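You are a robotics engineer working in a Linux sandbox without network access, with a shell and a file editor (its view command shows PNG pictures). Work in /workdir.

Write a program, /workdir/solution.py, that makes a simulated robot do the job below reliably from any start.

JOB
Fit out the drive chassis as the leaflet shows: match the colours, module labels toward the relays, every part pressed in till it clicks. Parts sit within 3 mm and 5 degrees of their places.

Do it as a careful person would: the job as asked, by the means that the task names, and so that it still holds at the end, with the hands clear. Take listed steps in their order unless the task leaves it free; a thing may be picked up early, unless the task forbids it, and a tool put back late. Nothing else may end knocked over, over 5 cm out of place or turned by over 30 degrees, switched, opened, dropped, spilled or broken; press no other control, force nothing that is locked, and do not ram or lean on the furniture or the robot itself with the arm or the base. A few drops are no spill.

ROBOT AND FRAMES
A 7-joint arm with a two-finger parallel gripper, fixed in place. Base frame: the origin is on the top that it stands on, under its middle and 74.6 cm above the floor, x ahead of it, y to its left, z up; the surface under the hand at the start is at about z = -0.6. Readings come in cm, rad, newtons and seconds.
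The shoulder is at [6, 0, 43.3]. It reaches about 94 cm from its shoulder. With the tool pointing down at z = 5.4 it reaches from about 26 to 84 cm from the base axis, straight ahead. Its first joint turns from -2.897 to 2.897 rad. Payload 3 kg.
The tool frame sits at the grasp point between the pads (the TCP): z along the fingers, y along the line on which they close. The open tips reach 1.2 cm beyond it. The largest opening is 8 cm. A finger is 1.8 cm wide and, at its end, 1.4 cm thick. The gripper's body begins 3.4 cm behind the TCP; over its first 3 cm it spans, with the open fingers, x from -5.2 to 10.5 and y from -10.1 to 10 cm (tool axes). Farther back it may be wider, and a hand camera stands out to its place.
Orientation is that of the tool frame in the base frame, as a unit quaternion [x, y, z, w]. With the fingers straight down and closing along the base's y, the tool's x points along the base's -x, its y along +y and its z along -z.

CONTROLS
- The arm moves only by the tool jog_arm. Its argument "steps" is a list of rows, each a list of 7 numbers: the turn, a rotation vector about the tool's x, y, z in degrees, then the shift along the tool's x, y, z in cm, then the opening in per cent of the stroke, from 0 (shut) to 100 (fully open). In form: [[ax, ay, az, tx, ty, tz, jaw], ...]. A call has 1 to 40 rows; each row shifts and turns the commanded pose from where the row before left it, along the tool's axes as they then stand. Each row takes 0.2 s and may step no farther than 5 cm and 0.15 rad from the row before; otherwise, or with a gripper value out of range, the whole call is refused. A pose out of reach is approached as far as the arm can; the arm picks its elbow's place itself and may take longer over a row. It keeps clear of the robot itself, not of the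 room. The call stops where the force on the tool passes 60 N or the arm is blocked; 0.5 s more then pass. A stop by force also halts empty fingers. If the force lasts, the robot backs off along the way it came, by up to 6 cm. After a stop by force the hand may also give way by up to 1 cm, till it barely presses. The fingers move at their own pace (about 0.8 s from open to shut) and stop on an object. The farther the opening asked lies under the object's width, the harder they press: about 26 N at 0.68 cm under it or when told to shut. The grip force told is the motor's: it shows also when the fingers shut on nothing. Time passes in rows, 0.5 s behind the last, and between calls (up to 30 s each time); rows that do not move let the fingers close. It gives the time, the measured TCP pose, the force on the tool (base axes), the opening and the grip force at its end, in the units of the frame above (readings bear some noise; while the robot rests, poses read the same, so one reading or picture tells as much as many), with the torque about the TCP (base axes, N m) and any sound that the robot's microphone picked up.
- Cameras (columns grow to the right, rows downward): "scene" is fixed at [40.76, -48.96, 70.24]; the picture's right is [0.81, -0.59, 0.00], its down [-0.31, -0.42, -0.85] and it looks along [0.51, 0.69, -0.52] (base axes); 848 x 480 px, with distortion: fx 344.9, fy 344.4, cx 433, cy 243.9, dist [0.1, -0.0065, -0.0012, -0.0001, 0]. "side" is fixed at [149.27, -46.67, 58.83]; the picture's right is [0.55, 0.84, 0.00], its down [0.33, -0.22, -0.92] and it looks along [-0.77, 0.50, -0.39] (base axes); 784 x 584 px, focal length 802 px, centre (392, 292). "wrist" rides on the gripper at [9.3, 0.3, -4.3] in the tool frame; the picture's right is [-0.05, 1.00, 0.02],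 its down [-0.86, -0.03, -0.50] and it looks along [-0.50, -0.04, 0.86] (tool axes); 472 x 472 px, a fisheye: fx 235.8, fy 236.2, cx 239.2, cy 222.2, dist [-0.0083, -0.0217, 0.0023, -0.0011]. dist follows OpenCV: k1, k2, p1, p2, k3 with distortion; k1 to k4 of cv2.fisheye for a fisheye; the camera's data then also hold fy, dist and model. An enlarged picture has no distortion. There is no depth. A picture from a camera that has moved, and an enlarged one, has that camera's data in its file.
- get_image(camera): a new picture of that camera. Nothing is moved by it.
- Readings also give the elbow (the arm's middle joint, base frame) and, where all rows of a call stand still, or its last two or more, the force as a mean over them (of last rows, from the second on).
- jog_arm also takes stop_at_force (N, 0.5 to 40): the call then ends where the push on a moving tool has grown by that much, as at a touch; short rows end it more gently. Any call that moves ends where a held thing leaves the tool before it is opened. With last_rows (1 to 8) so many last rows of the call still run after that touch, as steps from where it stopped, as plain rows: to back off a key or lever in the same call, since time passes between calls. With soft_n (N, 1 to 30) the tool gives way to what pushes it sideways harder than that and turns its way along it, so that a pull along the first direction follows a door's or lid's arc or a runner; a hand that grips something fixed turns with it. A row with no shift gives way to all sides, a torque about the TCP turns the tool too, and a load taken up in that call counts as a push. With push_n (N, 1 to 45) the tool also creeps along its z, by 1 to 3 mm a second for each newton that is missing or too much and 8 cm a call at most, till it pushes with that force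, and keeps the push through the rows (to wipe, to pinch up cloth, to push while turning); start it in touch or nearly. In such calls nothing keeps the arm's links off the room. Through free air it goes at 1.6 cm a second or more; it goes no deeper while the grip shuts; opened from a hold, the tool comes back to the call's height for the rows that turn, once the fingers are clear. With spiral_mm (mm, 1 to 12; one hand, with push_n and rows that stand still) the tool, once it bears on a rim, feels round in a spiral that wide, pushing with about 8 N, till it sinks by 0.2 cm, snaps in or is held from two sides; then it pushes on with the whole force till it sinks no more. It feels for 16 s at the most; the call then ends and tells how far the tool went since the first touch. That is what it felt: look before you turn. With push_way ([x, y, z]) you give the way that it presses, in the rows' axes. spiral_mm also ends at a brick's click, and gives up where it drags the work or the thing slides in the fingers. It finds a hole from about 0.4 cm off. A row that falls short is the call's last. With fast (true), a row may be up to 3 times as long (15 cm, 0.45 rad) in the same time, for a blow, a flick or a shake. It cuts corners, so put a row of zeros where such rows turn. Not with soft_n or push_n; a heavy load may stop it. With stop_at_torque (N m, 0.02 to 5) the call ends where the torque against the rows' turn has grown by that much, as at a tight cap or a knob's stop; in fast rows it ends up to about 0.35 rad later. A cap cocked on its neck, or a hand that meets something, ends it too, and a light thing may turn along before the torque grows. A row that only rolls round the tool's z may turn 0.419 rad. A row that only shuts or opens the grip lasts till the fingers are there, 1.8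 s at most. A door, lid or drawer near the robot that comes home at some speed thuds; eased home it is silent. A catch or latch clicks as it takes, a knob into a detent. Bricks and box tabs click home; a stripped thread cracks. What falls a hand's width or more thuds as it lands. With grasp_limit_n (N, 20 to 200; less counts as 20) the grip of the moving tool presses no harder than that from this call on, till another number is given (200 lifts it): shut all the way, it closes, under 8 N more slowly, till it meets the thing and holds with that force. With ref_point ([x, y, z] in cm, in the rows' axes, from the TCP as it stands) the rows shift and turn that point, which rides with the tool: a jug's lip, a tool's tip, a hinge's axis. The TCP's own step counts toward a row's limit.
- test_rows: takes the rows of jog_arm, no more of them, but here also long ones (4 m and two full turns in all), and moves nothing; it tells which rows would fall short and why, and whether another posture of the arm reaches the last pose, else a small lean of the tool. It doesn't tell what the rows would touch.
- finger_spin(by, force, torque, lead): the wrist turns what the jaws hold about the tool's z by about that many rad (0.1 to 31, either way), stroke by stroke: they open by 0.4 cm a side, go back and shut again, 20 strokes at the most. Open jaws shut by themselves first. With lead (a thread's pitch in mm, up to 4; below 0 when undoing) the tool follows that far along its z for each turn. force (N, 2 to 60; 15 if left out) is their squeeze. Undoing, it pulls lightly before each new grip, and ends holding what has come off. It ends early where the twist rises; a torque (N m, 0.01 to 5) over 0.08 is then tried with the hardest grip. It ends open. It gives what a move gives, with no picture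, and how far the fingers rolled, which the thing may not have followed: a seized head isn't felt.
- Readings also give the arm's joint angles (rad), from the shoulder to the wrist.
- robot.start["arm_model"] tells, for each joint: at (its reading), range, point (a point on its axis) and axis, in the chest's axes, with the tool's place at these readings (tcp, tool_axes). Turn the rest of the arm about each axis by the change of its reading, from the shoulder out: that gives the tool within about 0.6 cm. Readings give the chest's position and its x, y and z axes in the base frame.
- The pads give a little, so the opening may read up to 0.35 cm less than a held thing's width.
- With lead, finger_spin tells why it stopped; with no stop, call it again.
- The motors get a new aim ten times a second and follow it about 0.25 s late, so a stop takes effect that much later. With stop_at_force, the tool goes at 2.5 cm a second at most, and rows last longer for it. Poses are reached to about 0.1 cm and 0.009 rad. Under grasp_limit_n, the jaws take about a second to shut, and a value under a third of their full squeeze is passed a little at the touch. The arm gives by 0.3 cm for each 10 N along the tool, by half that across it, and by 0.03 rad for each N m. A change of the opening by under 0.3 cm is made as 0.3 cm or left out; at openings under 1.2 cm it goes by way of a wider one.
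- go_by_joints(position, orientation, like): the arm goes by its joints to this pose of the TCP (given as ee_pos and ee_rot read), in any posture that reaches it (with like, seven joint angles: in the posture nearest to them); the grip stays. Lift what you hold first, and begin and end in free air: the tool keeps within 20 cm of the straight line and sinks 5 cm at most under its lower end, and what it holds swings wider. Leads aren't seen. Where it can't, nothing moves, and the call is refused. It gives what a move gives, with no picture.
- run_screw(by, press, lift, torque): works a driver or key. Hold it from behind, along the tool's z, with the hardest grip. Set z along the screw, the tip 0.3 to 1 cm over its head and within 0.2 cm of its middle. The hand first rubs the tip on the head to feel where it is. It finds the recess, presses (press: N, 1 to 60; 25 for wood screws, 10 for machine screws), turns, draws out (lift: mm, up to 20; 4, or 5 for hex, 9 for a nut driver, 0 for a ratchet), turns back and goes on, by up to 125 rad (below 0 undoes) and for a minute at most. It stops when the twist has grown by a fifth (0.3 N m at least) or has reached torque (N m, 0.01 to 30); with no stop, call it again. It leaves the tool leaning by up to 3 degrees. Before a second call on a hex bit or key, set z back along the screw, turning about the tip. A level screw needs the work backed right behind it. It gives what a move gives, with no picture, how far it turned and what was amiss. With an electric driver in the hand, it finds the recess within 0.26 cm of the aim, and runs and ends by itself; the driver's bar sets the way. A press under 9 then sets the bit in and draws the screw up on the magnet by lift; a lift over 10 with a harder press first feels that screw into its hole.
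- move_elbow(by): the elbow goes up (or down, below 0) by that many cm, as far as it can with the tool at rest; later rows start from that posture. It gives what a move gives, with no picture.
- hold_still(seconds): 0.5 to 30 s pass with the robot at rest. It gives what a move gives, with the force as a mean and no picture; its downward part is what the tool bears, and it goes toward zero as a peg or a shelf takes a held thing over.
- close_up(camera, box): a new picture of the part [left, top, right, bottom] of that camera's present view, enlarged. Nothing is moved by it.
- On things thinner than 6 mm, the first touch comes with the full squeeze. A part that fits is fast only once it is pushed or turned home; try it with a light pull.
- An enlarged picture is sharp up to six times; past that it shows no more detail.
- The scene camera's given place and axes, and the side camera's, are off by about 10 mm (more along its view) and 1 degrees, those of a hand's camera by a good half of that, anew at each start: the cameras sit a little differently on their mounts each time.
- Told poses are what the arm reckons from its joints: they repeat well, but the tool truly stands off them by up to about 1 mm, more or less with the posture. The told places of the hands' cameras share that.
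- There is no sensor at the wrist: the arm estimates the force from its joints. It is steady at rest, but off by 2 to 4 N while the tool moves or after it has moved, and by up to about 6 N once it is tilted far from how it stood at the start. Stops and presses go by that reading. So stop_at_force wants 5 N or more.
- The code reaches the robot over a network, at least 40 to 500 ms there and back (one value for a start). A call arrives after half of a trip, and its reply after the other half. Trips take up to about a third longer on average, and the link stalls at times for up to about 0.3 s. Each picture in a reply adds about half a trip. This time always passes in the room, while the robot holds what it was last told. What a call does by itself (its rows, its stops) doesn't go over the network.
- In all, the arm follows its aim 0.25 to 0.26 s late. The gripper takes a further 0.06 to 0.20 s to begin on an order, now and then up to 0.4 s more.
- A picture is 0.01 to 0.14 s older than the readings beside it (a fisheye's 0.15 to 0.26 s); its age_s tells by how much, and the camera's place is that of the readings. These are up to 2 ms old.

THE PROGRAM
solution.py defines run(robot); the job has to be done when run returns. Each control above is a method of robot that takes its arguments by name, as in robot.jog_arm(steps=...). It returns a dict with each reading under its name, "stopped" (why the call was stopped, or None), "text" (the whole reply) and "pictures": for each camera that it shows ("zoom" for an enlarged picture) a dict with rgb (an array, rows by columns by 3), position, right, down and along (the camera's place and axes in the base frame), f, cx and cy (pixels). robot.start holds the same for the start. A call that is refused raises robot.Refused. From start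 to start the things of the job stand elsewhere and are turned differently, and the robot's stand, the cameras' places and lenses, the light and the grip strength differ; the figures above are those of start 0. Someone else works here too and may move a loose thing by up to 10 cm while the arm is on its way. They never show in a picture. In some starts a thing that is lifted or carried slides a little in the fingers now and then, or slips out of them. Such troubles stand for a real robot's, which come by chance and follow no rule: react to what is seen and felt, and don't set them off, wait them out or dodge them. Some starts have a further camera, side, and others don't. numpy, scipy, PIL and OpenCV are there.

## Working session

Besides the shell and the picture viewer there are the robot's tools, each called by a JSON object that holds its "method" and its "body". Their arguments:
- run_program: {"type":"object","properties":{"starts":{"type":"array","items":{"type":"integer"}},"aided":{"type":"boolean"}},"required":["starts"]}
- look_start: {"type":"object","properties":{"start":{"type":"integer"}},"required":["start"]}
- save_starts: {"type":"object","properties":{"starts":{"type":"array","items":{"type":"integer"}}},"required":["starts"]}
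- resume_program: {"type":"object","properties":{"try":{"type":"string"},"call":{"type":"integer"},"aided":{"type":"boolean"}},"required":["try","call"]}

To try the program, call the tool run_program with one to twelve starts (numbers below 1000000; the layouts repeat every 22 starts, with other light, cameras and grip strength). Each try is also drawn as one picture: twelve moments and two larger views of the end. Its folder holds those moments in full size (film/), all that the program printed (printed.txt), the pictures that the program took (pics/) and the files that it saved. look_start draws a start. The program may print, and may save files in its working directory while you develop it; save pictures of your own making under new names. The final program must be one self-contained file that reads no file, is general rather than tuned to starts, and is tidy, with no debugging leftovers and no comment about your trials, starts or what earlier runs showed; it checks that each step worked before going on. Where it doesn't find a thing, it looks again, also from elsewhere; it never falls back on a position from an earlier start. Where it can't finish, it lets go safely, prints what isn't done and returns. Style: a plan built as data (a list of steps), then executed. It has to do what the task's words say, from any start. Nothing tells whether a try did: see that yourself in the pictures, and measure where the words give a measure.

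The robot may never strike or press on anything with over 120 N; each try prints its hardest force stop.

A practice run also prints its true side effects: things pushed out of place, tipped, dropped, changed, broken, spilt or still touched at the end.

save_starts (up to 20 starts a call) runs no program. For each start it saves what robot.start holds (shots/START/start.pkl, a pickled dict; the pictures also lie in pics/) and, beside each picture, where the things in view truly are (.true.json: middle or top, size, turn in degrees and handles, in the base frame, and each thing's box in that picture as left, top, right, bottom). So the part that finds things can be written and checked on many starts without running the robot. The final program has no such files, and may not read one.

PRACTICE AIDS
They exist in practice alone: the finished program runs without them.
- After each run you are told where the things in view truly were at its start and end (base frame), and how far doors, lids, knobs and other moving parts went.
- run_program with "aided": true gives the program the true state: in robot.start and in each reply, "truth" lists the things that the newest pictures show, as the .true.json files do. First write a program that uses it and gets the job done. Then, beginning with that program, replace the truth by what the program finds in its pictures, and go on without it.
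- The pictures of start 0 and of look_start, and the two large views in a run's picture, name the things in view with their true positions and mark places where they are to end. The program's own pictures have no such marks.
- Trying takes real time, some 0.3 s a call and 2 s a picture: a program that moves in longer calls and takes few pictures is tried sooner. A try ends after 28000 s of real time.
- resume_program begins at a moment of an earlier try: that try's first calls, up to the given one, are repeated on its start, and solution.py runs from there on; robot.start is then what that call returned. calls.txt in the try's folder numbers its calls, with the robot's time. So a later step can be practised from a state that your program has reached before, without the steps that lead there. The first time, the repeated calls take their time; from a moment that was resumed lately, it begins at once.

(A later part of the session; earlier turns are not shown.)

```bash
cd /workdir/dev && cat src/80_planning.py
```

```text
# ---------------------------------------------------------------- choosing grips and places

PAD = np.array(list(itertools.product(np.linspace(-0.8, 0.8, 9), [0], np.linspace(-0.5, 1.1, 9))))
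PAD_MIDDLE, PAD_AREA = 0.3, 3.24
EXTRA_MOVE, AWKWARD = 3.0, 4.0
OVERTRAVEL = 0.25
TAKING, LEAVING = {1.6: 0, 1.0: 0.4, 0.6: 1.5}, {1.2: 0, 0.7: 0.2, 0.35: 1.0}


@dataclass
class Grips:
    """Ways to hold a part: tool poses in its frame, its width there, the opening to come with, the area held, costs."""
    tools: np.ndarray
    widths: np.ndarray
    openings: np.ndarray
    areas: np.ndarray
    costs: np.ndarray

    def __getitem__(self, chosen):
        return Grips(*(column[chosen] for column in vars(self).values()))

    def charged(self, extra):
        """These grips at a further cost, without those for which it is infinite."""
        return replace(self, costs=self.costs + extra)[np.isfinite(extra)]


def groups_of(rows):
    """The first of each kind of equal rows, and each row's kind."""
    _, first, kinds = np.unique(np.round(rows).astype(int), axis=0, return_index=True, return_inverse=True)
    return first, kinds


def grips_across(shape, axis):
    """Tool poses that close along this axis of the part, from all round it; its width there; the areas held."""
    solids = shape.solids
    high, low = solids.reach(axis).max(), -solids.reach(-axis).max()
    across = np.arange(-6, 7) * 0.16 * (shape.high[0] + 0.5)
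    along = np.arange(-3, 4) * 0.46 * np.sqrt(shape.high[2])
    spots = ([0], along[2:5], along[1:]) if axis[0] else (across, [0], along[1:]) if axis[1] else (across, along[3:5], [0])
    first = with_up(axis, [0])[0, 0]
    axes = np.concatenate([turn(np.outer(np.arange(0, 360, 7.5) * DEG, axis))
                           @ np.column_stack([np.cross(way, first), way, first]) for way in (axis, -axis)])
    middles = np.array(list(itertools.product(*spots)))[:, None] + (high + low) / 2 * axis
    tools = pose(axes, middles - PAD_MIDDLE * axes[:, :, 2]).reshape(-1, 4, 4)
    tools = tools[room_for(hand_boxes(high - low)[6:], tools, solids).min(1) > 0.3]

    pads = (PAD @ tools[:, :3, :3].transpose(0, 2, 1) + tools[:, None, :3, 3]).reshape(-1, 3)
    areas = PAD_AREA
    for way in (axis, -axis):
        faces = [solids[i] for i in np.flatnonzero(solids.reach(way) > solids.reach(way).max() - 0.17)]
        touched = [face.distances(pads + np.outer((face.poses[0, :3, 3] - pads) @ axis, axis))[0] < 0 for face in faces]
        areas = np.minimum(areas, PAD_AREA * np.any(touched, 0).reshape(len(tools), -1).mean(1))
    return tools[areas > 0.2], high - low, areas[areas > 0.2]


@cache
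def grips_for(shape, kind):
    """Grips on a part's opposite faces. Those from top to foot hold poorly and are a last resort."""
    sets = [grips_across(shape, axis) for axis in (X, Y, Z)]
    if kind == "battery":
        tools, width, areas = sets[0]
        middle = np.abs(tools[:, 1, 3] + PAD_MIDDLE * tools[:, 1, 2]) < 0.1
        sets[:2] = [(spin @ tools[middle], width, areas[middle]) for spin in pose(with_up(Z, range(0, 180, 15)))]
    tools, widths, areas = zip(*sets)
    tools, widths, areas = np.concatenate(tools), np.repeat(widths, [len(a) for a in areas]), np.concatenate(areas)
    lever = np.linalg.norm(tools[:, :3, 3] + PAD_MIDDLE * tools[:, :3, 2], axis=1)
    return Grips(tools, widths, widths + 1.0, areas, 1.2 / areas + 0.2 * lever + AWKWARD * np.abs(tools[:, 2, 1]))


def tightness(tools, openings, obstacles, boxes=slice(None)):
    """A cost for how close the hand comes to the obstacles, infinite where it would touch them."""
    costs, fingers = np.zeros(len(tools)), (np.arange(len(hand_boxes(0).poses)) < 6)[boxes]
    for opening in np.unique(openings):
        chosen = openings == opening
        spare = room_for(hand_boxes(opening)[boxes], tools[chosen], obstacles, 1.6) - np.where(fingers, 0.08, 0.2)
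        costs[chosen] = np.where(spare < 0, np.inf, 2 * np.exp(-spare.clip(0) / np.where(fingers, 0.12, 0.35))).max(1)
    return costs


def best_openings(tools, widths, margins, obstacles):
    """How far to open the fingers at each of these poses, and what their tightness costs."""
    openings, costs = widths + 0.0, np.full(len(tools), np.inf)
    for margin, extra in margins.items():
        chosen = np.flatnonzero(costs > extra)
        tried = np.minimum(widths[chosen] + margin, Arm.STROKE)
        cost = tightness(tools[chosen], tried, obstacles) + extra
        better = cost <= costs[chosen]
        openings[chosen[better]], costs[chosen[better]] = tried[better], cost[better]
    return openings, costs


@dataclass
class Goal:
    """Poses that a part may be put in, and what it costs to finish from each. A holder has a hole for it."""
    poses: np.ndarray
    costs: np.ndarray
    floor: float
    holder: Thing = None


@dataclass
class Move:
    cost: float
    grip: Grips
    T: np.ndarray
    holder: Thing


class Planner:
    """Plans the next move of a part: into its seat, else to stand it up, else to lay it where it can be stood up."""

    def __init__(self, bench, part, shunned=()):
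        self.bench, self.part, self.shunned = bench, part, shunned
        overhang = [bench.leaflet.boxes()[0].moved(pose(at=-depth * Z)) for depth in (4, 8, 12)]
        self.things, self.table = sum(overhang, bench.things(part)), slab(bench.table)
        self.grips = grips_for(part.shape, part.kind)

    def strain(self, tools):
        """The arm's cost for these tool poses, which similar poses share; more near poses that have failed."""
        if not len(tools):
            return np.zeros(0)
        first, kinds = groups_of(np.c_[20 * tools[:, :3, 1], 20 * tools[:, :3, 2]])
        typical = tools[first]
        typical[:, :3, 3] = [tools[kinds == kind, :3, 3].mean(0) for kind in range(len(first))]
        costs = self.bench.arm.model.postures(typical, self.things + self.table)[1][kinds]
        for T in self.shunned:
            costs += 4 * np.exp(8 * (dot(tools[:, :3, :3], T[:3, :3]).sum(1) - 3) - np.linalg.norm(tools[:, :3, 3] - T[:3, 3], axis=1) / 5)
        return costs

    def face_up(self, direction):
        """The part's direction that points up when it rests on the face most nearly opposite to this one."""
        face = max((X, -X, Y, -Y, Z, -Z), key=direction.dot)
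        return unit(face + abs(face[0]) * SLOPE_WHEN_LYING.get(self.part.kind, 0) * Z)

    def picks(self, things):
        """The grips with which the part can be taken from where it is, among these things."""
        T, grips = self.part.T, self.grips
        grips = grips[grips.tools[:, :3, 2] @ T[2, :3] < -0.45]
        grips = grips.charged(tightness(T @ grips.tools, grips.openings, self.table))
        openings, costs = best_openings(T @ grips.tools, grips.widths, TAKING, things)
        grips = replace(grips, openings=openings).charged(costs)
        tools = T @ grips.tools
        return grips.charged(self.strain(tools) + 1 + tools[:, 2, 2])

    def price(self, grips, goal):
        """The cost of each grip at each pose of the goal. Only the likelier grips are worked out."""
        prices = np.full((len(grips.costs), len(goal.poses)), np.inf)
        tools = goal.poses[0] @ grips.tools
        likely = np.flatnonzero(tools[:, 2, 2] < -0.45)
        tools, openings = tools[likely], grips.widths[likely] + 0.9
        floor = slab(goal.floor)
        overhanging = 1 + tightness(tools, openings, floor, slice(8)) + tightness(tools, openings, self.table)
        guess = grips.costs[likely] + np.minimum(tightness(tools, openings, floor), overhanging)
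        kinds = groups_of(np.c_[20 * tools[:, :3, 1], 20 * tools[:, :3, 2]])[1]
        for kind in np.unique(kinds):
            guess[kinds == kind] += 0.3 * guess[kinds == kind].argsort().argsort()
        likely = likely[guess.argsort()[:min(400 // len(goal.poses), np.isfinite(guess).sum())]]

        tools = (goal.poses @ grips.tools[likely, None]).reshape(-1, 4, 4)
        costs = best_openings(tools, np.repeat(grips.widths[likely], len(goal.poses)), LEAVING, self.things + self.table)[1]
        costs[np.isfinite(costs)] += self.strain(tools[np.isfinite(costs)])
        prices[likely] = costs.reshape(-1, len(goal.poses)) + grips.costs[likely, None] + goal.costs
        return prices

    def free_spots(self, count):
        """Roomy points on the mat and on the trays' tops, well within reach, and their costs."""
        bench, radius = self.bench, np.linalg.norm(self.part.shape.high[1:])
        cells = MAP_CELLS[::3, ::3][bench.from_edge[::3, ::3] > 10]
        points = np.c_[cells, np.full(len(cells), bench.table)]
        room = sum((thing.boxes() for thing in bench.trays), Boxes()).distances(points + Z).min(0) - radius
        for tray in bench.trays:
            local = apply(inverse(tray.T), points)[:, :2] / bench.scale
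            slots = np.array(TRAY_SLOTS[tray.kind])
            from_slots = (np.abs(local[:, None] - slots[:, :2]) - slots[:, 2:] / 2).max(2).min(1)
            on_top = (np.abs(local) < np.array([10, 13]) - radius).all(1) & (from_slots > min(radius, 3))
            points[on_top, 2], room[on_top] = bench.table + tray.shape.high[2], np.inf
        others = bench.things(self.part, *bench.trays)
        room = np.minimum(room, others.distances(points + Z).min(0) - radius)
        tall = (others + bench.planned()).distances(points + 8 * Z).min(0)
        overhead = (ROBOT_STAND + bench.leaflet.boxes()).distances(points + 12 * Z).min(0)
        costs = (((np.linalg.norm(cells - bench.arm.model.shoulder[:2], axis=1) - 55) / 13) ** 2
                 + 3 * np.exp(-tall / 7) + 4 * np.exp(-overhead / 12) + 4 * np.exp(-room / 2)
                 + 0.012 * np.linalg.norm(points - self.part.T[:3, 3], axis=1)
                 + 0.012 * np.linalg.norm(points - bench.chassis.T[:3, 3], axis=1) + np.where(room > 2.5, 0, np.inf))
        for _ in range(count):
            best = costs.argmin()
            if np.isfinite(costs[best]):
                yield points[best], costs[best]
                costs[np.linalg.norm(points - points[best], axis=1) < 9] = np.inf

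    def rests(self, up):
        """Goals on free flat spots, with this direction of the part pointing up."""
        height, turns = self.part.shape.solids.reach(-up).max(), with_up(up, range(0, 360, 30))
        return [Goal(pose(turns, point + height * Z), np.full(len(turns), cost), point[2])
                for point, cost in self.free_spots(3)]

    def stands(self):
        """Goals in which the part stands. A fuse's blade is too thin for that without a slot."""
        if self.part.kind != "fuse":
            return self.rests(Z)
        bench, goals = self.bench, []
        tray, others = bench.trays[1], bench.things(self.part, *bench.fixtures)
        for x, y, width, _ in NARROW_SLOTS:
            poses = self.part.poses_in(tray, (x, y, TRAY_TOP + FUSE_SHOULDER))
            cost = 0.5 / width + 3 * np.exp(-bench.planned().distances(poses[:1, :3, 3]).min() / 7)
            if others.distances(poses[:1, :3, 3]).min() > 1.6:
                goals.append(Goal(poses, np.full(2, cost), bench.table + tray.shape.high[2], tray))
        return goals

    def leading_to(self, goals, next_goals, grips):
        """The goals, charged with the cost of going on from them to the next goals by these grips."""
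        if not goals or not next_goals:
            return []
        grips = grips[grips.tools[:, :3, 2] @ goals[0].poses[0, 2, :3] < -0.45]
        grips = grips[np.isfinite(tightness(goals[0].poses[0] @ grips.tools, grips.openings, slab(goals[0].floor)))]
        onward = np.min([self.price(grips, goal).min(1) for goal in next_goals], 0)
        grips = grips.charged(onward - grips.costs + EXTRA_MOVE)
        return [replace(goal, costs=self.price(grips, goal).min(0, initial=np.inf)) for goal in goals]

    def for_seating(self, grips):
        """The grips that can push the part home: from above, best on its broad sides and over its foot."""
        foot = (0, MODULE_FOOT_Y * (self.part.kind == "module"))
        lean, aside = 1 + grips.tools[:, 2, 2], np.linalg.norm(grips.tools[:, :2, 3] - foot, axis=1)
        endwise = np.abs(grips.tools[:, 1, 1]) * (self.part.kind != "battery")
        return grips.charged(np.where(lean < 0.16, 20 * lean + aside + 2.5 * endwise + 2 / grips.areas - 2 / PAD_AREA, np.inf))

    def stages(self, grips, seating):
        """Yields the grips and goals for one move, each stage a move farther from the seat than the last."""
        part, firm = self.part, self.grips[self.grips.costs < AWKWARD]
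        seat = part.seats() if part.holder.seated else part.poses_in(self.bench.chassis, np.add(part.holder.place, part.place))
        seat = [Goal(shifted(seat, -OVERTRAVEL * Z), np.zeros(len(seat)), self.bench.table, part.holder)]
        if seating:
            yield self.for_seating(grips), seat
        stands = self.leading_to(self.stands(), seat, self.for_seating(firm))
        yield grips, stands
        up = part.T[2, :3]
        yield grips, [goal for side in (X, -X) if side @ up > -0.5
                      for goal in self.leading_to(self.rests(self.face_up(side)), stands, firm)]
        yield grips, [replace(goal, costs=goal.costs + 10 * EXTRA_MOVE) for goal in self.rests(self.face_up(up))]

    def choose(self, grips, seating=True):
        """The best move with one of these grips, or None."""
        best = None
        for usable, goals in self.stages(grips, seating) if len(grips.costs) else ():
            for goal in goals if len(usable.costs) else ():
                prices = self.price(usable, goal)
                grip, place = np.unravel_index(prices.argmin(), prices.shape)
                if prices[grip, place] < (best.cost if best else np.inf):
                    T = shifted(goal.poses[place], OVERTRAVEL * Z * (goal.holder is self.part.holder))
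                    best = Move(prices[grip, place], usable[grip], T, goal.holder)
            if best and best.cost < min((goal.costs.min() for goal in goals), default=0) + grips.costs.min() + 2 * EXTRA_MOVE:
                break
        return best

    def touches(self):
        """Tool poses that put the shut fingertips on top of the part, and their costs."""
        boxes, middle = self.part.boxes(), self.part.T[:3, 3]
        tools, costs = [], []
        for aside in [0 * X] + [0.45 * self.part.shape.high[1] * heading(angle * DEG) for angle in range(0, 360, 60)]:
            depth = boxes.first_hit(middle + aside + 9 * Z, -Z[None])[0]
            for pitch in (0, -20, 20, -40, -55) if depth < 10 else ():
                axes = with_up(-Z, range(0, 360, 15)) @ turn(Y * pitch * DEG)
                lowest = np.c_[-0.9 * np.sign(axes[:, 2, 0].round(3)), np.zeros(len(axes)), np.full(len(axes), 1.2)]
                tools += list(pose(axes, middle + aside + (9 - depth) * Z - dot(axes, lowest[:, None])))
                costs += [abs(pitch) / 25 + 1.5 * aside.any()] * len(axes)
        tools = np.reshape(tools, (-1, 4, 4))
        costs = costs + tightness(tools, np.zeros(len(tools)), self.things + self.table)
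        return tools[np.isfinite(costs)], costs[np.isfinite(costs)] + self.strain(tools[np.isfinite(costs)])

    def slides(self):
        """Straight free ways along which the part can slide, and how awkward it is to take at their ends."""
        part, up = self.part, self.face_up(self.part.T[2, :3])
        ways = np.array([np.outer(np.arange(0, 13, 0.5), heading(angle * DEG)) for angle in range(0, 360, 10)])
        room = room_for(part.shape.solids, pose(at=ways + 0.3 * Z) @ part.T, self.things).min(2)
        free = np.minimum.accumulate(room, 1) > min(0.2, room[0, 0] - 0.06)
        ways, room = ways[:, 3::3][free[:, 3::3]], room[:, 3::3][free[:, 3::3]]
        flat = nudged(part.T, np.r_[np.cross(part.T[:3, :3] @ up, Z), 0 * Z])
        grips = self.grips[(self.grips.costs < AWKWARD) & (self.grips.tools[:, :3, 2] @ up < -0.85)]
        grips = grips[np.argsort(grips.costs)]
        grips = grips[groups_of(np.c_[2 * grips.tools[:, :3, 1], 3 * grips.tools[:, :3, 2]])[0]]
        tools = (pose(at=ways + 1.0 * Z)[:, None] @ flat @ grips.tools).reshape(-1, 4, 4)
        taking = tightness(tools, np.tile(np.minimum(grips.widths + 2.4, 9), len(ways)), self.things.grown(0.4))
        ends = part.T[:3, 3] + ways
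        reach = np.abs(np.linalg.norm((ends - self.bench.arm.model.shoulder)[:, :2], axis=1) - 55)
        return ways, (taking.reshape(len(ways), len(grips.costs)).min(1, initial=8) + 2 * np.exp(-room / 1.5)
                      + 3 * np.exp(-self.things.distances(ends + 7 * Z).min(0) / 8)
                      + 0.5 * np.maximum(reach - 21, 0) + 0.12 * np.linalg.norm(ways, axis=1))

    def drag(self, worst):
        """The best pose and way for dragging the part under the fingertips, or None if that costs more than worst."""
        (tools, costs), (ways, awkwardness), best = self.touches(), self.slides(), None
        tools, costs = tools[np.isfinite(costs)], costs[np.isfinite(costs)]
        for i in awkwardness.argsort()[:40]:
            if awkwardness[i] + 0.5 * costs.min(initial=np.inf) < worst:
                steps = np.linspace(0, ways[i], int(np.linalg.norm(ways[i])) + 2)[1:]
                total = costs + np.max([tightness(shifted(tools, step), 0 * costs, self.things) for step in steps], 0)
                total[np.isfinite(total)] += self.strain(shifted(tools[np.isfinite(total)], ways[i]))
                if awkwardness[i] + 0.5 * total.min() < worst:
                    worst, best = awkwardness[i] + 0.5 * total.min(), (tools[total.argmin()], ways[i])
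        return best

    def in_the_way(self):
        """Whether the part touches the chassis, or would be hard to take once the modules stand beside it."""
        part, planned = self.part, self.bench.planned()
        if room_for(part.shape.solids, shifted(part.T, -0.6 * Z), self.bench.chassis.boxes()).min() < -0.1:
            return True
        return (room_for(part.shape.solids, part.T, planned, 10.0).min() < 10
                and self.picks(self.things + planned).costs.min(initial=np.inf) > AWKWARD)
```

```bash
cd /workdir/dev && cat src/85_handling.py src/90_job.py
```

```text
# ---------------------------------------------------------------- taking, putting and pressing

CRUISE = 8.5
GIVE = 0.02
HARDEST_PUSH = 48
OFFSETS = [(0, 0), (0, 0), (0.16, 0), (-0.16, 0), (0, 0.16), (0, -0.16)]


class Handler:
    """Carries out the moves of one part, and checks each of them by sight and by touch."""

    def __init__(self, bench, part):
        self.bench, self.arm, self.part = bench, bench.arm, part
        self.radius = np.linalg.norm(part.shape.high) + 1.2
        self.grip = None
        self.taken_at = None
        self.heading_for = None
        self.shunned = []

    @property
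    def riders(self):
        return hand_boxes(max(self.arm.width, self.arm.opening)) + self.arm.load

    def above(self, tool):
        """The pose over this one at which the hand and its load are clear of the work."""
        bench, tools = self.bench, shifted(tool, np.outer(np.arange(0, 16, 0.5), Z))
        work = bench.things(self.part, bench.leaflet)[len(ROBOT_STAND.poses):] + slab(bench.table + CRUISE)
        return tools[np.argmax(room_for(self.riders, tools, work, 1.5).min(1))]

    def hover(self, goal):
        """Goes to above the goal, in a posture from which the arm can come straight down to it."""
        arm, bench, above = self.arm, self.bench, self.above(shifted(goal, 5 * Z))
        self.heading_for = goal
        posture, cost = arm.model.postures(goal[None], bench.obstacles(self.part), arm.joints)
        posture, reached = arm.model.solve(above[None], posture[0], 3)
        obstacles = bench.things(self.part if self.grip else None) + slab(bench.table + CRUISE)
        if np.isinf(cost[0]) or not reached[0] or not arm.travel(above, obstacles, posture[0]):
            raise Setback("the arm can't get there")
        arm.settle()

    def rise(self):
        arm = self.arm
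        arm.glide(shifted(arm.aim, 2 * Z), 0.4)
        arm.glide(self.above(shifted(arm.aim, 3 * Z)), 1.2)

    def touch_down(self, goal, beyond):
        """Comes down gently to the goal and a little beyond, till it touches. Gives the height left."""
        self.arm.jog(shifted(goal, -beyond * Z), 0.12, stop_at_force=7)
        if self.grip and self.arm.width < 0.4:
            raise Setback("it slipped out")
        return self.arm.tool[2, 3] - goal[2, 3]

    def sight(self, views):
        """Takes another picture of the part where it rests. Gives how far it is from where it was thought to be."""
        part = self.part
        views.append(self.arm.close_view(part.T[:3, 3], self.radius))
        T, score = self.bench.track(part, part.T, views, LEVEL)
        distance, angle = gap(T, part.T)
        if score < 0.55 or distance > 0.6 or (angle > 10 and part.kind != "battery"):
            raise Setback("it doesn't lie where it did")
        part.T, moved = T, T[:3, 3] - part.T[:3, 3]
        return moved

    def hold(self, T):
        """Notes that the part is in the hand, at this pose."""
        self.part.T = T
        self.grip = replace(self.grip, tools=inverse(T) @ self.arm.tool)
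        self.arm.load = self.part.shape.solids.moved(inverse(self.grip.tools))

    def take(self, grip):
        arm, part, views = self.arm, self.part, []
        goal = part.T @ grip.tools
        arm.grip(grip.openings)
        self.hover(goal)
        goal = shifted(goal, self.sight(views))
        height = part.boxes().reach(Z).max() + self.riders[:6].moved(goal).reach(-Z).max()
        arm.glide(shifted(goal, (height + 0.5) * Z), 0.5, stop_at_force=12)
        goal = shifted(goal, self.sight(views))
        arm.glide(shifted(goal, (height + 0.2) * Z), 0.3)
        arm.jog(goal, 0.25, stop_at_force=8)
        if gap(arm.tool, goal)[0] > 0.35:
            raise Setback("the fingers met something")
        arm.grip(0)
        if not -0.5 < arm.width - grip.widths < 0.15:
            arm.grip(grip.openings)
            raise Setback("the grip didn't take")
        self.grip, self.taken_at = grip, goal
        T = nudged(part.T, np.r_[np.cross(part.T[:3, :3] @ grip.tools[:3, 1], arm.tool[:3, 1]), 0 * Z])
        self.hold(shifted(T, -arm.tool[:3, 1] * (inverse(arm.tool) @ T @ grip.tools)[1, 3]))
        self.rise()

    def measure(self):
        """Looks at how the part sits in the fingers."""
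        expected = self.arm.tool @ inverse(self.grip.tools)
        T, score = self.bench.track(self.part, expected, [self.arm.close_view(expected[:3, 3], self.radius)])
        if score < 0.5:
            raise Setback("it can't be made out in the fingers")
        self.hold(T)

    def aim_for(self, move, views):
        """Looks at the part in the fingers and at the move's holder. Gives the tool's pose and opening at the end."""
        arm, holder = self.arm, move.holder
        self.measure()
        if holder:
            views.append(arm.close_view(move.T[:3, 3], 5 if holder.kind == "module" else 9))
            views[-1].hand += arm.load.moved(arm.tool).grown(0.15)
            move.T = self.bench.refit(holder, views, self.part) @ move.T
        goal, obstacles = move.T @ self.grip.tools, self.bench.obstacles(self.part)
        for leeway in (0, 0.25):
            openings, costs = best_openings(goal[None], self.grip.widths[None], LEAVING, obstacles.grown(-leeway))
            if np.isfinite(costs[0]):
                return goal, openings[0]
        raise Setback("it has slid too far in the fingers")

    def ease_off(self):
        self.arm.jog(pose(self.arm.aim[:3, :3], self.arm.tool[:3, 3] - 0.12 * Z), 0.4)

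    def push(self, goal, hardest):
        """Pushes straight down in short steps till there is a click. Tells whether the part got down to the goal."""
        arm, rest = self.arm, self.arm.force
        rim = FOOT_LENGTH[self.part.kind] * self.bench.scale - 0.12
        for _ in range(30):
            force, height = arm.force - rest, arm.tool[2, 3] - goal[2, 3]
            if arm.clicked or force[2] > (hardest if height < rim else min(hardest, 18)) or height < -1.6:
                break
            if arm.jog(shifted(arm.aim, GIVE * force * (1, 1, 0) - (0.25 if force[2] < 12 else 0.15) * Z)):
                break
        if arm.clicked:
            arm.jog(shifted(arm.aim, -0.2 * Z))
        self.ease_off()
        return arm.clicked or arm.tool[2, 3] - goal[2, 3] < 0.25

    def put(self, move):
        """Sets the part down, or presses it into its hole, and lets go of it."""
        arm, part, views = self.arm, self.part, []
        seating = move.holder is part.holder
        height = 3.0 if seating and part.kind == "module" else 1.7
        self.hover(move.T @ self.grip.tools)
        goal, opening = self.aim_for(move, views)
        for across, along in OFFSETS:
            arm.glide(shifted(goal, (height + 0.7) * Z), 0.5, stop_at_force=15)
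            goal, opening = self.aim_for(move, views)
            goal = shifted(goal, across * np.cross(goal[:3, 1], Z) + along * goal[:3, 1])
            arm.glide(shifted(goal, height * Z), 0.2)
            goal = shifted(goal, (arm.aim[:3, 3] - arm.tool[:3, 3]) * (0.5, 0.5, 0))
            arm.glide(shifted(goal, (height - 0.3) * Z), 0.2)
            arm.clicked = False
            left = self.touch_down(goal, 0.6)
            if not seating and abs(left) < 0.35 or move.holder and self.push(goal, HARDEST_PUSH if seating else 6):
                return self.let_go(opening)
            if not move.holder:
                break
        raise Setback("it didn't come down where it should")

    def let_go(self, opening):
        self.part.T = self.arm.tool @ inverse(self.grip.tools)
        self.grip, self.arm.load = None, Boxes()
        self.arm.grip(opening)

    def drag(self, tool, way):
        """Slides the part along this way under the shut fingertips."""
        arm = self.arm
        arm.grip(0)
        self.hover(tool)
        self.sight([])
        arm.glide(shifted(tool, 2 * Z), 0.5, stop_at_force=12)
        if self.touch_down(tool, 0.7) < -0.5:
            raise Setback("it isn't under the fingers")
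        arm.jog(shifted(arm.aim, way), 0.35, push_n=7, push_way=(-arm.aim[2, :3]).tolist())
        arm.aim, self.part.T = arm.tool, shifted(self.part.T, 0.9 * way)
        self.rise()
        self.bench.find(self.part)

    def at_seat(self, T):
        misfits = np.array([gap(T, seat) for seat in self.part.seats()])
        return misfits[0, 0] < 0.3 and (misfits[:, 1].min() < 5 or self.part.kind == "battery" and T[2, 2] > 0.995)

    def check_seated(self):
        """Looks whether the part stays in its seat: from where the hand is, and in doubt from other places."""
        part, bench = self.part, self.bench
        T, score = bench.track(part, part.T, [self.arm.close_view(part.T[:3, 3], self.radius)], LEVEL)
        if not (self.arm.clicked and score > 0.6 and self.at_seat(T)):
            bench.find(part)
        part.seated = self.at_seat(part.T)

    def advance(self, seating=True):
        """Makes the part's next move. Tells whether there was one."""
        part = self.part
        if part.T is None:
            self.bench.find(part)
        planner = Planner(self.bench, part, self.shunned)
        grips = planner.picks(planner.things)
        awkwardness = grips.costs.min(initial=np.inf)
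        drag = planner.drag(awkwardness) if awkwardness > AWKWARD else None
        move = None if drag else planner.choose(grips, seating)
        if move:
            self.take(move.grip)
            self.put(move)
            part.T = move.T
            self.rise()
            if move.holder is part.holder:
                self.check_seated()
        elif drag := drag or planner.drag(np.inf):
            self.drag(*drag)
        return bool(move or drag)

    def put_back(self):
        """Sets the part down where it was taken or, failing that, where the hand is."""
        arm = self.arm
        try:
            self.rise()
            self.hover(self.taken_at)
            arm.jog(shifted(self.taken_at, 2.5 * Z), 0.5, stop_at_force=10)
        finally:
            if arm.width > 0.4:
                arm.jog(shifted(arm.aim, (self.taken_at[2, 3] - arm.aim[2, 3]) * Z), 0.2, stop_at_force=7)
            self.let_go(self.grip.openings)

    def recover(self):
        """After a setback: empties the hand, takes it up, and finds the part again."""
        bench, part, holding = self.bench, self.part, self.grip and self.arm.width > 0.4
        if self.heading_for is not None and (holding or not self.grip):
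            self.shunned.append(self.heading_for)
        if holding:
            self.put_back()
        elif self.grip:
            self.let_go(self.grip.openings)
            part.T[2, 3] -= bench.obstacles(part).first_hit(part.T[:3, 3], -Z[None]).clip(0, 40)[0] - 1
        self.rise()
        if holding:
            bench.resurvey(SURVEY)
        bench.find(part)


# ---------------------------------------------------------------- the job

MODULE_COLOURS, FUSE_COLOURS = ("white", "orange", "yellow", "teal"), ("red", "blue")
MOST_MOVES, MOST_SETBACKS = 9, 2


def kit(chassis, module_colours, fuse_colours):
    """The parts in the leaflet's order."""
    modules = [Thing(f"{colour} module", "module", colour, chassis, (x, MODULE_Y, 4.8))
               for colour, x in zip(module_colours, MODULE_X)]
    return (modules
            + [Thing(f"{module.colour} plug", "plug", module.colour, module, PLUG_ON_MODULE) for module in modules]
            + [Thing(f"relay K{i}", "relay", "grey", chassis, (x, FRONT_Y, 3.78)) for i, x in enumerate(RELAY_X, 1)]
            + [Thing(f"{colour} fuse", "fuse", colour, chassis, (x, FRONT_Y, 3.28)) for colour, x in zip(fuse_colours, FUSE_X)]
            + [Thing("battery", "battery", "purple", chassis, (BATTERY_X, FRONT_Y, 3.25))])


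def work_on(bench, part, done, seating):
    """Moves the part on till done() holds, recovering from setbacks as long as there is hope."""
    handler, setbacks, upset = Handler(bench, part), 0, False
    for _ in range(MOST_MOVES):
        try:
            if upset:
                handler.recover()
                upset = False
            if done() or setbacks > MOST_SETBACKS:
                return
            if not handler.advance(seating) and not (seating and move_neighbour(bench, part)):
                raise Setback("there is no way to take it")
        except Setback as why:
            print(f"{part.name}: {why}")
            setbacks, upset = setbacks + 1, True
            if setbacks > MOST_SETBACKS + 1:
                return


def move_aside(bench, part):
    first = part.T
    work_on(bench, part, lambda: part.T is not None and gap(part.T, first)[0] > 6, seating=False)


def move_neighbour(bench, part):
    """Moves aside the nearest loose part, if there is one close by."""
    loose = [other for other in bench.parts if other is not part and other.T is not None and not other.seated]
    nearest = min(loose, key=lambda other: gap(other.T, part.T)[0], default=None)
    if nearest is None or gap(nearest.T, part.T)[0] > 10:
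        return False
    move_aside(bench, nearest)
    return True


def clear_away(bench, part):
    work_on(bench, part, lambda: part.T is None or not Planner(bench, part).in_the_way(), seating=False)


def fit(bench, part):
    if part.holder.seated:
        work_on(bench, part, lambda: part.seated, seating=True)


def run(robot):
    bench = Bench(Arm(robot))
    bench.parts = kit(bench.chassis, MODULE_COLOURS, FUSE_COLOURS)
    plan = ([(Bench.find_fixtures,), (Bench.find_parts,)]
            + [(clear_away, part) for part in bench.parts[1:]]
            + [(fit, part) for part in bench.parts])
    try:
        for step, *arguments in plan:
            step(bench, *arguments)
    except Setback as why:
        print(f"Stopped: {why}")
    missing = [part.name for part in bench.parts if not part.seated]
    print("Not done: " + ", ".join(missing) if missing else "All parts are in.")
```

```bash
cd /workdir/dev && cat src/30_view.py src/40_arm.py
```

```text
# ---------------------------------------------------------------- pictures and edge fitting

class View:
    """A wrist picture with its lens and the camera's pose."""

    def __init__(self, picture):
        self.rgb = np.ascontiguousarray(picture["rgb"])
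        self.size = np.array(self.rgb.shape[1::-1])
        self.focal = np.array([picture["f"], picture.get("fy", picture["f"])])
        self.centre = np.array([picture["cx"], picture["cy"]]) - 0.5
        self.fisheye = picture["dist"] if picture.get("model") == "fisheye" else None
        axes = np.column_stack([picture["right"], picture["down"], picture["along"]])
        self.told = pose(Rotation.from_matrix(axes).as_matrix(), picture["position"])
        self.camera = self.told
        self.hand = Boxes()

    @property
    def eye(self):
        return self.camera[:3, 3]

    def bent(self, angle):
        return angle * np.polyval([*self.fisheye[::-1], 1], angle ** 2)

    def project(self, points):
        c = (points - self.eye) @ self.camera[:3, :3]
        if self.fisheye is None:
            factor = 1 / np.maximum(c[..., 2], 1e-3)
        else:
            radius = np.hypot(c[..., 0], c[..., 1]) + 1e-9
            factor = self.bent(np.minimum(np.arctan2(radius, c[..., 2]), 1.3)) / radius
        return c[..., :2] * factor[..., None] * self.focal + self.centre

    def rays(self, pixels):
        flat = (pixels - self.centre) / self.focal
        if self.fisheye is not None:
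            radius, angles = np.linalg.norm(flat, axis=-1, keepdims=True) + 1e-9, np.linspace(0, 1.3, 99)
            flat = flat * np.tan(np.interp(radius, self.bent(angles), angles)) / radius
        return unit(flat @ self.camera[:3, :2].T + self.camera[:3, 2])

    def shows(self, pixels, margin=1.0):
        off = pixels - self.size / 2 + 0.5
        if self.fisheye is not None:
            return np.linalg.norm(off, axis=-1) < 0.47 * self.size.min() - margin
        return (np.abs(off) < self.size / 2 - margin).all(-1)

    def resolution(self, point):
        """Pixels to the centimetre at that point."""
        return self.focal[0] / np.linalg.norm(point - self.eye)


def sample(image, pixels):
    """The image's values at these pixels, interpolated."""
    flat = pixels.reshape(-1, 2)
    grid = np.zeros((len(flat) // 1024 + 1, 1024, 2), np.float32)
    grid.reshape(-1, 2)[:len(flat)] = flat
    values = cv2.remap(image, grid, None, cv2.INTER_LINEAR, borderMode=cv2.BORDER_REPLICATE)
    return values.reshape((-1,) + image.shape[2:])[:len(flat)].reshape(pixels.shape[:-1] + image.shape[2:])


@dataclass
class EdgeMatch:
    """Model edge points paired with the planes of sight through the picture's edges."""
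    view: View
    index: np.ndarray
    points: np.ndarray
    planes: np.ndarray
    weight: np.ndarray
    strength: np.ndarray

    def misfit(self, T):
        return dot(apply(T, self.points) - self.view.eye, self.planes)


def match_edges(shape, T, view, screens, reach):
    """Searches across each visible edge of the shape, up to reach cm, for an edge in the picture."""
    points, along, weight = shape.edges_from(apply(inverse(T), view.eye))
    world = apply(T, points)
    pixels = view.project(world)
    tangents = view.project(apply(T, points + 0.05 * along)) - pixels
    resolution = view.resolution(T[:3, 3])
    width = int(np.clip(reach * resolution, 2, 40)) + 2
    index = np.flatnonzero((weight > 0) & ~(shape.fine & (reach > 0.2)) & view.shows(pixels, width / 2 + 1)
                           & (np.linalg.norm(tangents, axis=1) > 0.015 * resolution))
    screens = screens + view.hand + shape.solids.grown(-0.06).moved(T)
    index = index[screens.first_hit(view.eye, world[index] - view.eye) > 1]
    pixels, tangents = pixels[index], unit(tangents[index])
    normals = tangents[:, ::-1] * (1, -1)

    steps = np.arange(-width - 1, width + 2)
    probes = pixels[:, None] + steps[:, None] * normals[:, None]
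    image = view.rgb.astype(np.float32)
    profile = sum(sample(image, probes + t * tangents[:, None]) for t in (-3, -1, 1, 3)) / 4
    slope = np.linalg.norm(profile[:, 2:] - profile[:, :-2], axis=2)
    left, mid, right = slope[:, :-2], slope[:, 1:-1], slope[:, 2:]
    merit = np.sqrt(mid) * (mid >= left) * (mid > right) * np.exp(-(steps[2:-2] / width) ** 2)
    best = merit.argmax(1)
    left, mid, right = (a[np.arange(len(best)), best] for a in (left, mid, right))
    offset = steps[2:-2][best] + np.clip(0.5 * (right - left) / (2 * mid - left - right + 1e-6), -0.5, 0.5)
    found = pixels + offset[:, None] * normals
    planes = unit(np.cross(view.rays(found - tangents), view.rays(found + tangents)))
    strength = np.clip((mid - 5) / 15, 0, 1) * (merit.max(1, initial=0) > 0)
    return EdgeMatch(view, index, points[index], planes, weight[index], strength)


def robust(misfit, tolerance):
    return 1 / (1 + (misfit / tolerance) ** 2) ** 2


def nudged(T, step):
    """The pose turned about its own origin by step[:3] and shifted by step[3:6]."""
    return pose(turn(step[:3]) @ T[:3, :3], T[:3, 3] + step[3:6])


FREE = np.array([1, 1, 1, 0.3, 0.3, 0.3])
LEVEL = np.array([1e7, 1e7, 1, 0.3, 0.3, 0.3])


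def fit_pose(shape, T, views, screens, reaches=(0.4, 0.25, 0.15, 0.1, 0.07), stiffness=FREE):
    """Moves the shape onto the pictures' edges. Gives its pose and the share of its edges that agree."""
    first, matches = T, []
    for reach in reaches:
        matches = [match_edges(shape, T, view, screens, reach) for view in views]
        points, planes = (np.concatenate([getattr(m, key) for m in matches]) for key in ("points", "planes"))
        trust = np.concatenate([m.weight * m.strength for m in matches])
        for _ in range(3):
            misfit = np.concatenate([m.misfit(T) for m in matches])
            J = np.c_[np.cross(points @ T[:3, :3].T, planes), planes]
            weighted = J.T * trust * robust(misfit, 0.7 * reach)
            drift = np.r_[turn_vector(T[:3, :3] @ first[:3, :3].T), T[:3, 3] - first[:3, 3]]
            T = nudged(T, -np.linalg.solve(weighted @ J + np.diag(stiffness), weighted @ misfit + stiffness * drift))
    agree = sum((m.weight * m.strength)[np.abs(m.misfit(T)) < 0.8 * reaches[-1]].sum() for m in matches)
    return T, agree / (sum(m.weight.sum() for m in matches) + 3)


# ---------------------------------------------------------------- the arm

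class Setback(Exception):
    """A step didn't go as planned; the scene has to be looked at again."""


class Kinematics:
    """Forward and inverse kinematics, for many postures at a time."""

    def __init__(self, start):
        model = start["arm_model"]
        chest = pose(np.array(start["chest axes"]).T, start["chest position"])
        self.zero = np.array(model["at"])
        self.low, self.high = np.array(model["range"]).T
        self.points = apply(chest, model["point"])
        self.axes = unit(np.array(model["axis"]) @ chest[:3, :3].T)
        self.tool = chest @ pose(np.array(model["tool_axes"]).T, model["tcp"])
        self.shoulder = self.points[1]

    def forward(self, q):
        """Tool poses, and a point on each joint's axis and its direction."""
        T, points, axes = pose(at=np.zeros((len(q), 3))), [], []
        for point, axis, angle in zip(self.points, self.axes, (q - self.zero).T):
            points.append(T[:, :3, :3] @ point + T[:, :3, 3])
            axes.append(T[:, :3, :3] @ axis)
            K, angle = np.cross(np.eye(3), axis), angle[:, None, None]
            R = np.eye(3) + np.sin(angle) * K + (1 - np.cos(angle)) * (K @ K)
            T = T @ pose(R, point - R @ point)
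        return T @ self.tool, np.stack(points, 1), np.stack(axes, 1)

    def jacobian(self, q):
        T, points, axes = self.forward(q)
        return T, np.concatenate([np.cross(axes, T[:, None, :3, 3] - points) / 30, axes], 2).transpose(0, 2, 1)

    def crowding(self, q):
        """How far each joint is into the last 0.6 rad of its range, with a sign."""
        return np.maximum(q - self.high + 0.6, 0) + np.minimum(q - self.low - 0.6, 0)

    def solve(self, targets, q, easing=14):
        """Postures for the targets, from the seeds q, and which of them reach."""
        q = np.array(np.broadcast_to(q, (len(targets), 7)))
        low, high = self.low + 0.1, self.high - 0.1
        low[3] = 0.62
        for step in range(easing + 10):
            T, J = self.jacobian(q)
            error = np.c_[(targets[:, :3, 3] - T[:, :3, 3]) / 30,
                          turn_vector(targets[:, :3, :3] @ T[:, :3, :3].transpose(0, 2, 1))]
            ease = -(q * (0, 0, 0.35, 0, 0.08, 0, 0) + self.crowding(q))[..., None] * (step < easing)
            Jt = J.transpose(0, 2, 1)
            damping = np.eye(6) * (3e-3 if step < easing else 5e-4)
            change = (Jt @ np.linalg.solve(J @ Jt + damping, error[..., None] - J @ ease) + ease)[..., 0]
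            q = np.clip(q + change / np.maximum(1, np.abs(change).max(1, keepdims=True) / 0.6), low, high)
        return q, np.linalg.norm(error, axis=1) < 3e-3

    def strain(self, q):
        """A cost for postures that are twisted, near a joint's end or nearly singular."""
        weakest = np.linalg.svd(self.jacobian(q)[1], compute_uv=False)[:, -1]
        return (0.6 * np.abs(q[:, 2]) + 0.3 * np.abs(q[:, 4]) + 5 * (self.crowding(q) ** 2).sum(1)
                + 8 * np.maximum(0.22 - weakest, 0))

    def seeds(self, targets):
        """Six postures to start from for each target."""
        way = targets[:, :3, 3] - 15 * targets[:, :3, 2] - self.shoulder
        wrists = [(0, 0.4), (0, -2.2), (1.3, -0.8), (1.3, -2.8), (-1.3, 1.2), (-1.3, -1.2)]
        q = np.array([[(0, 0.5, 0, 2.0, roll, 0.8, spin) for roll, spin in wrists]] * len(targets))
        q[:, :, 0] = np.arctan2(way[:, 1], way[:, 0])[:, None]
        return q

    def link_room(self, q, obstacles):
        """How far the elbow, forearm and wrist stay from the obstacles."""
        _, points, axes = self.forward(q)
        elbow, wrist, along, across = points[:, 3], points[:, 5], axes[:, 4], axes[:, 5]
        balls = [(elbow, 9.0), (wrist, 5.5), (wrist + 7.5 * across, 6.0), (wrist + 8 * across - 8 * along, 4.5),
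                 (wrist + 5 * across - 16 * along, 5.0), (wrist - 23 * along, 6.5), (wrist - 32 * along, 7.0)]
        return np.min([obstacles.distances(at).min(0) - radius for at, radius in balls], axis=0)

    def postures(self, targets, obstacles, near=None):
        """The easiest posture for each target and its cost, infinite where there is none."""
        seeds = self.seeds(targets)
        count = seeds.shape[1]
        q, reached = self.solve(np.repeat(targets, count, 0), seeds.reshape(-1, 7))
        cost = self.strain(q) + (0 if near is None else 0.05 * np.abs(q - near).sum(1))
        cost = np.where(reached & (self.link_room(q, obstacles) > 1.0), cost, np.inf).reshape(-1, count)
        return q.reshape(-1, count, 7)[np.arange(len(cost)), cost.argmin(1)], cost.min(1)


def room_for(boxes, tools, obstacles, enough=3.0):
    """The clearance of each box that rides on the tool, for each of the tool's poses."""
    return obstacles.clearance(tools[..., None, :, :] @ boxes.poses, boxes.halves, enough)


class Arm:
    """Moves the robot and takes its wrist pictures."""

    STROKE = 8.0

    def __init__(self, robot):
        self.robot = robot
        self.model = Kinematics(robot.start)
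        self.opening = self.STROKE
        self.load = Boxes()
        self.clicked = False
        self.read(robot.start)
        self.aim = self.tool
        self.lens = View(robot.start["pictures"]["wrist"])
        self.told_mount = inverse(self.tool) @ self.lens.told
        self.mount_error = np.eye(4)

    @property
    def mount(self):
        return self.told_mount @ self.mount_error

    def read(self, reply):
        self.tool = pose(Rotation.from_quat(reply["ee_rot"]).as_matrix(), reply["ee_pos"])
        self.joints = np.array(reply["joint angles"])
        self.width = reply["grip_width"]
        self.force = np.array(reply["force"])

    def command(self, name, goal, **arguments):
        """Sends a moving call. Gives why it was stopped, if it was."""
        try:
            reply = getattr(self.robot, name)(**arguments)
        except self.robot.Refused as refusal:
            raise Setback(f"a move was refused: {refusal}") from None
        self.read(reply)
        for sound in re.findall(r"\b(snap|click|pop)", " ".join(re.findall("heard:.*", reply["text"]))):
            self.clicked = sound != "pop"
        self.aim = self.tool if reply["stopped"] or goal is None else goal
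        return reply["stopped"]

    def jog(self, goal, pace=1.5, **options):
        """A straight move of the commanded pose, at pace cm a row."""
        spin, way = turn_vector(self.aim[:3, :3].T @ goal[:3, :3]), goal[:3, 3] - self.aim[:3, 3]
        count = min(40, int(max(np.linalg.norm(way) / pace, np.linalg.norm(spin) / 0.1)) + 1)
        rows = [[*(spin / count / DEG), *(way / count @ self.aim[:3, :3] @ turn(spin * i / count)),
                 100 * self.opening / self.STROKE] for i in range(count)]
        return self.command("jog_arm", goal, steps=np.array(rows).tolist(), **options)

    def glide(self, goal, pace, **options):
        """A straight move that isn't to be stopped."""
        if why := self.jog(goal, pace, **options):
            raise Setback(why)

    def grip(self, opening):
        self.opening = float(np.clip(opening, 0, self.STROKE))
        self.jog(self.aim)

    def settle(self):
        self.command("hold_still", self.aim, seconds=0.5)

    def route(self, goal, q, obstacles):
        """Postures that lead to q clear of the obstacles, or None."""
        riders = hand_boxes(max(self.width, self.opening)) + self.load

        def room(postures):
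            tools = self.model.forward(postures)[0]
            return np.minimum(room_for(riders, tools, obstacles).min(1), self.model.link_room(postures, obstacles))

        ends = np.array([self.joints, q])
        at_ends = room(ends)

        def clear(a, b):
            postures = np.linspace(a, b, int(np.abs(a - b).max() / 0.025) + 2)
            from_ends = np.abs(postures[:, None] - ends).max(2)
            return (room(postures) > np.minimum(1.5, (at_ends - 0.15 + 2 * from_ends).min(1))).all()

        def raised(T, posture, height, outward):
            away = unit((T[:3, 3] - self.model.shoulder) * (1, 1, 0))
            found, reached = self.model.solve(shifted(T, Z * max(0, height - T[2, 3]) + outward * away)[None], posture, 3)
            return found[0] if reached[0] else posture

        if clear(*ends):
            return [q]
        top = max(self.tool[2, 3], goal[2, 3])
        for rise, outward in ((2, 0), (6, 0), (11, 0), (11, 8), (18, 5), (26, 5), (36, 5), (36, -6)):
            first, last = raised(self.tool, self.joints, top + rise, outward), raised(goal, q, top + rise, outward)
            middle = (first + last) / 2
            middle = raised(self.model.forward(middle[None])[0][0], middle, top + rise, outward)
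            for stops in ([last], [first], [first, last], [first, middle, last]):
                if all(clear(a, b) for a, b in zip([self.joints] + stops, stops + [q])):
                    return stops + [q]
        return None

    def travel(self, goal, obstacles, q=None):
        """Goes by the joints to the goal. Tells whether there was a way."""
        if q is None:
            found, cost = self.model.postures(goal[None], obstacles, self.joints)
            if np.isinf(cost[0]) or room_for(hand_boxes(self.width) + self.load, goal, obstacles).min() < 1.0:
                return False
            q = found[0]
        stops = self.route(goal, q, obstacles)
        for posture in stops or ():
            self.swing(posture, goal if posture is q else None)
        return stops is not None

    def swing(self, q, goal=None, longest=1.5):
        """A move by the joints, in legs short enough for the arm to take the direct way."""
        postures = np.linspace(self.joints, q, int(np.abs(q - self.joints).max() / longest) + 2)[1:]
        tools = self.model.forward(postures)[0]
        if goal is not None:
            tools[-1] = goal
        for T, posture in zip(tools, postures):
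            try:
                why = self.command("go_by_joints", T, position=T[:3, 3].tolist(), like=posture.tolist(),
                                   orientation=Rotation.from_matrix(T[:3, :3]).as_quat().tolist())
            except Setback:
                if longest < 0.3:
                    raise
                why = self.swing(posture, T, longest / 2.5)
            if why:
                raise Setback(why)

    def develop(self, picture):
        view = View(picture)
        view.camera = view.told @ self.mount_error
        view.hand = hand_boxes(self.width + 0.4)[:7].moved(self.tool).grown(0.1)
        return view

    def wide_view(self):
        return self.develop(self.robot.get_image(camera="wrist")["pictures"]["wrist"])

    def close_view(self, point, radius):
        """An enlarged picture of what lies within the radius of the point."""
        lens = self.lens
        lens.camera = self.tool @ self.mount
        half = max(30, lens.focal[0] * np.arctan2(radius, np.linalg.norm(point - lens.eye)))
        half = min(half, 0.55 * lens.focal[0])
        off = lens.project(point) - lens.centre
        while np.linalg.norm(np.abs(off) + half) > 0.92 * lens.focal[0]:
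            off *= 0.95
        box = np.clip([lens.centre + off - half, lens.centre + off + half], 0, lens.size)
        reply = self.robot.close_up(camera="wrist", box=[int(v) for v in box.ravel()])
        return self.develop(reply["pictures"]["zoom"])

    def facing_down(self, point, yaw=0.0, pitch=0.0, roll=0.0):
        """Tool axes over the point; at zero degrees the camera is on the robot's side."""
        inward = turn(Z * yaw * DEG) @ unit((self.model.shoulder - point) * (1, 1, 0))
        return np.column_stack([inward, np.cross(inward, Z), -Z]) @ turn(X * roll * DEG) @ turn(Y * pitch * DEG)

    def with_camera_at(self, eye, axes):
        return pose(axes, eye - axes @ self.mount[:3, 3])
```

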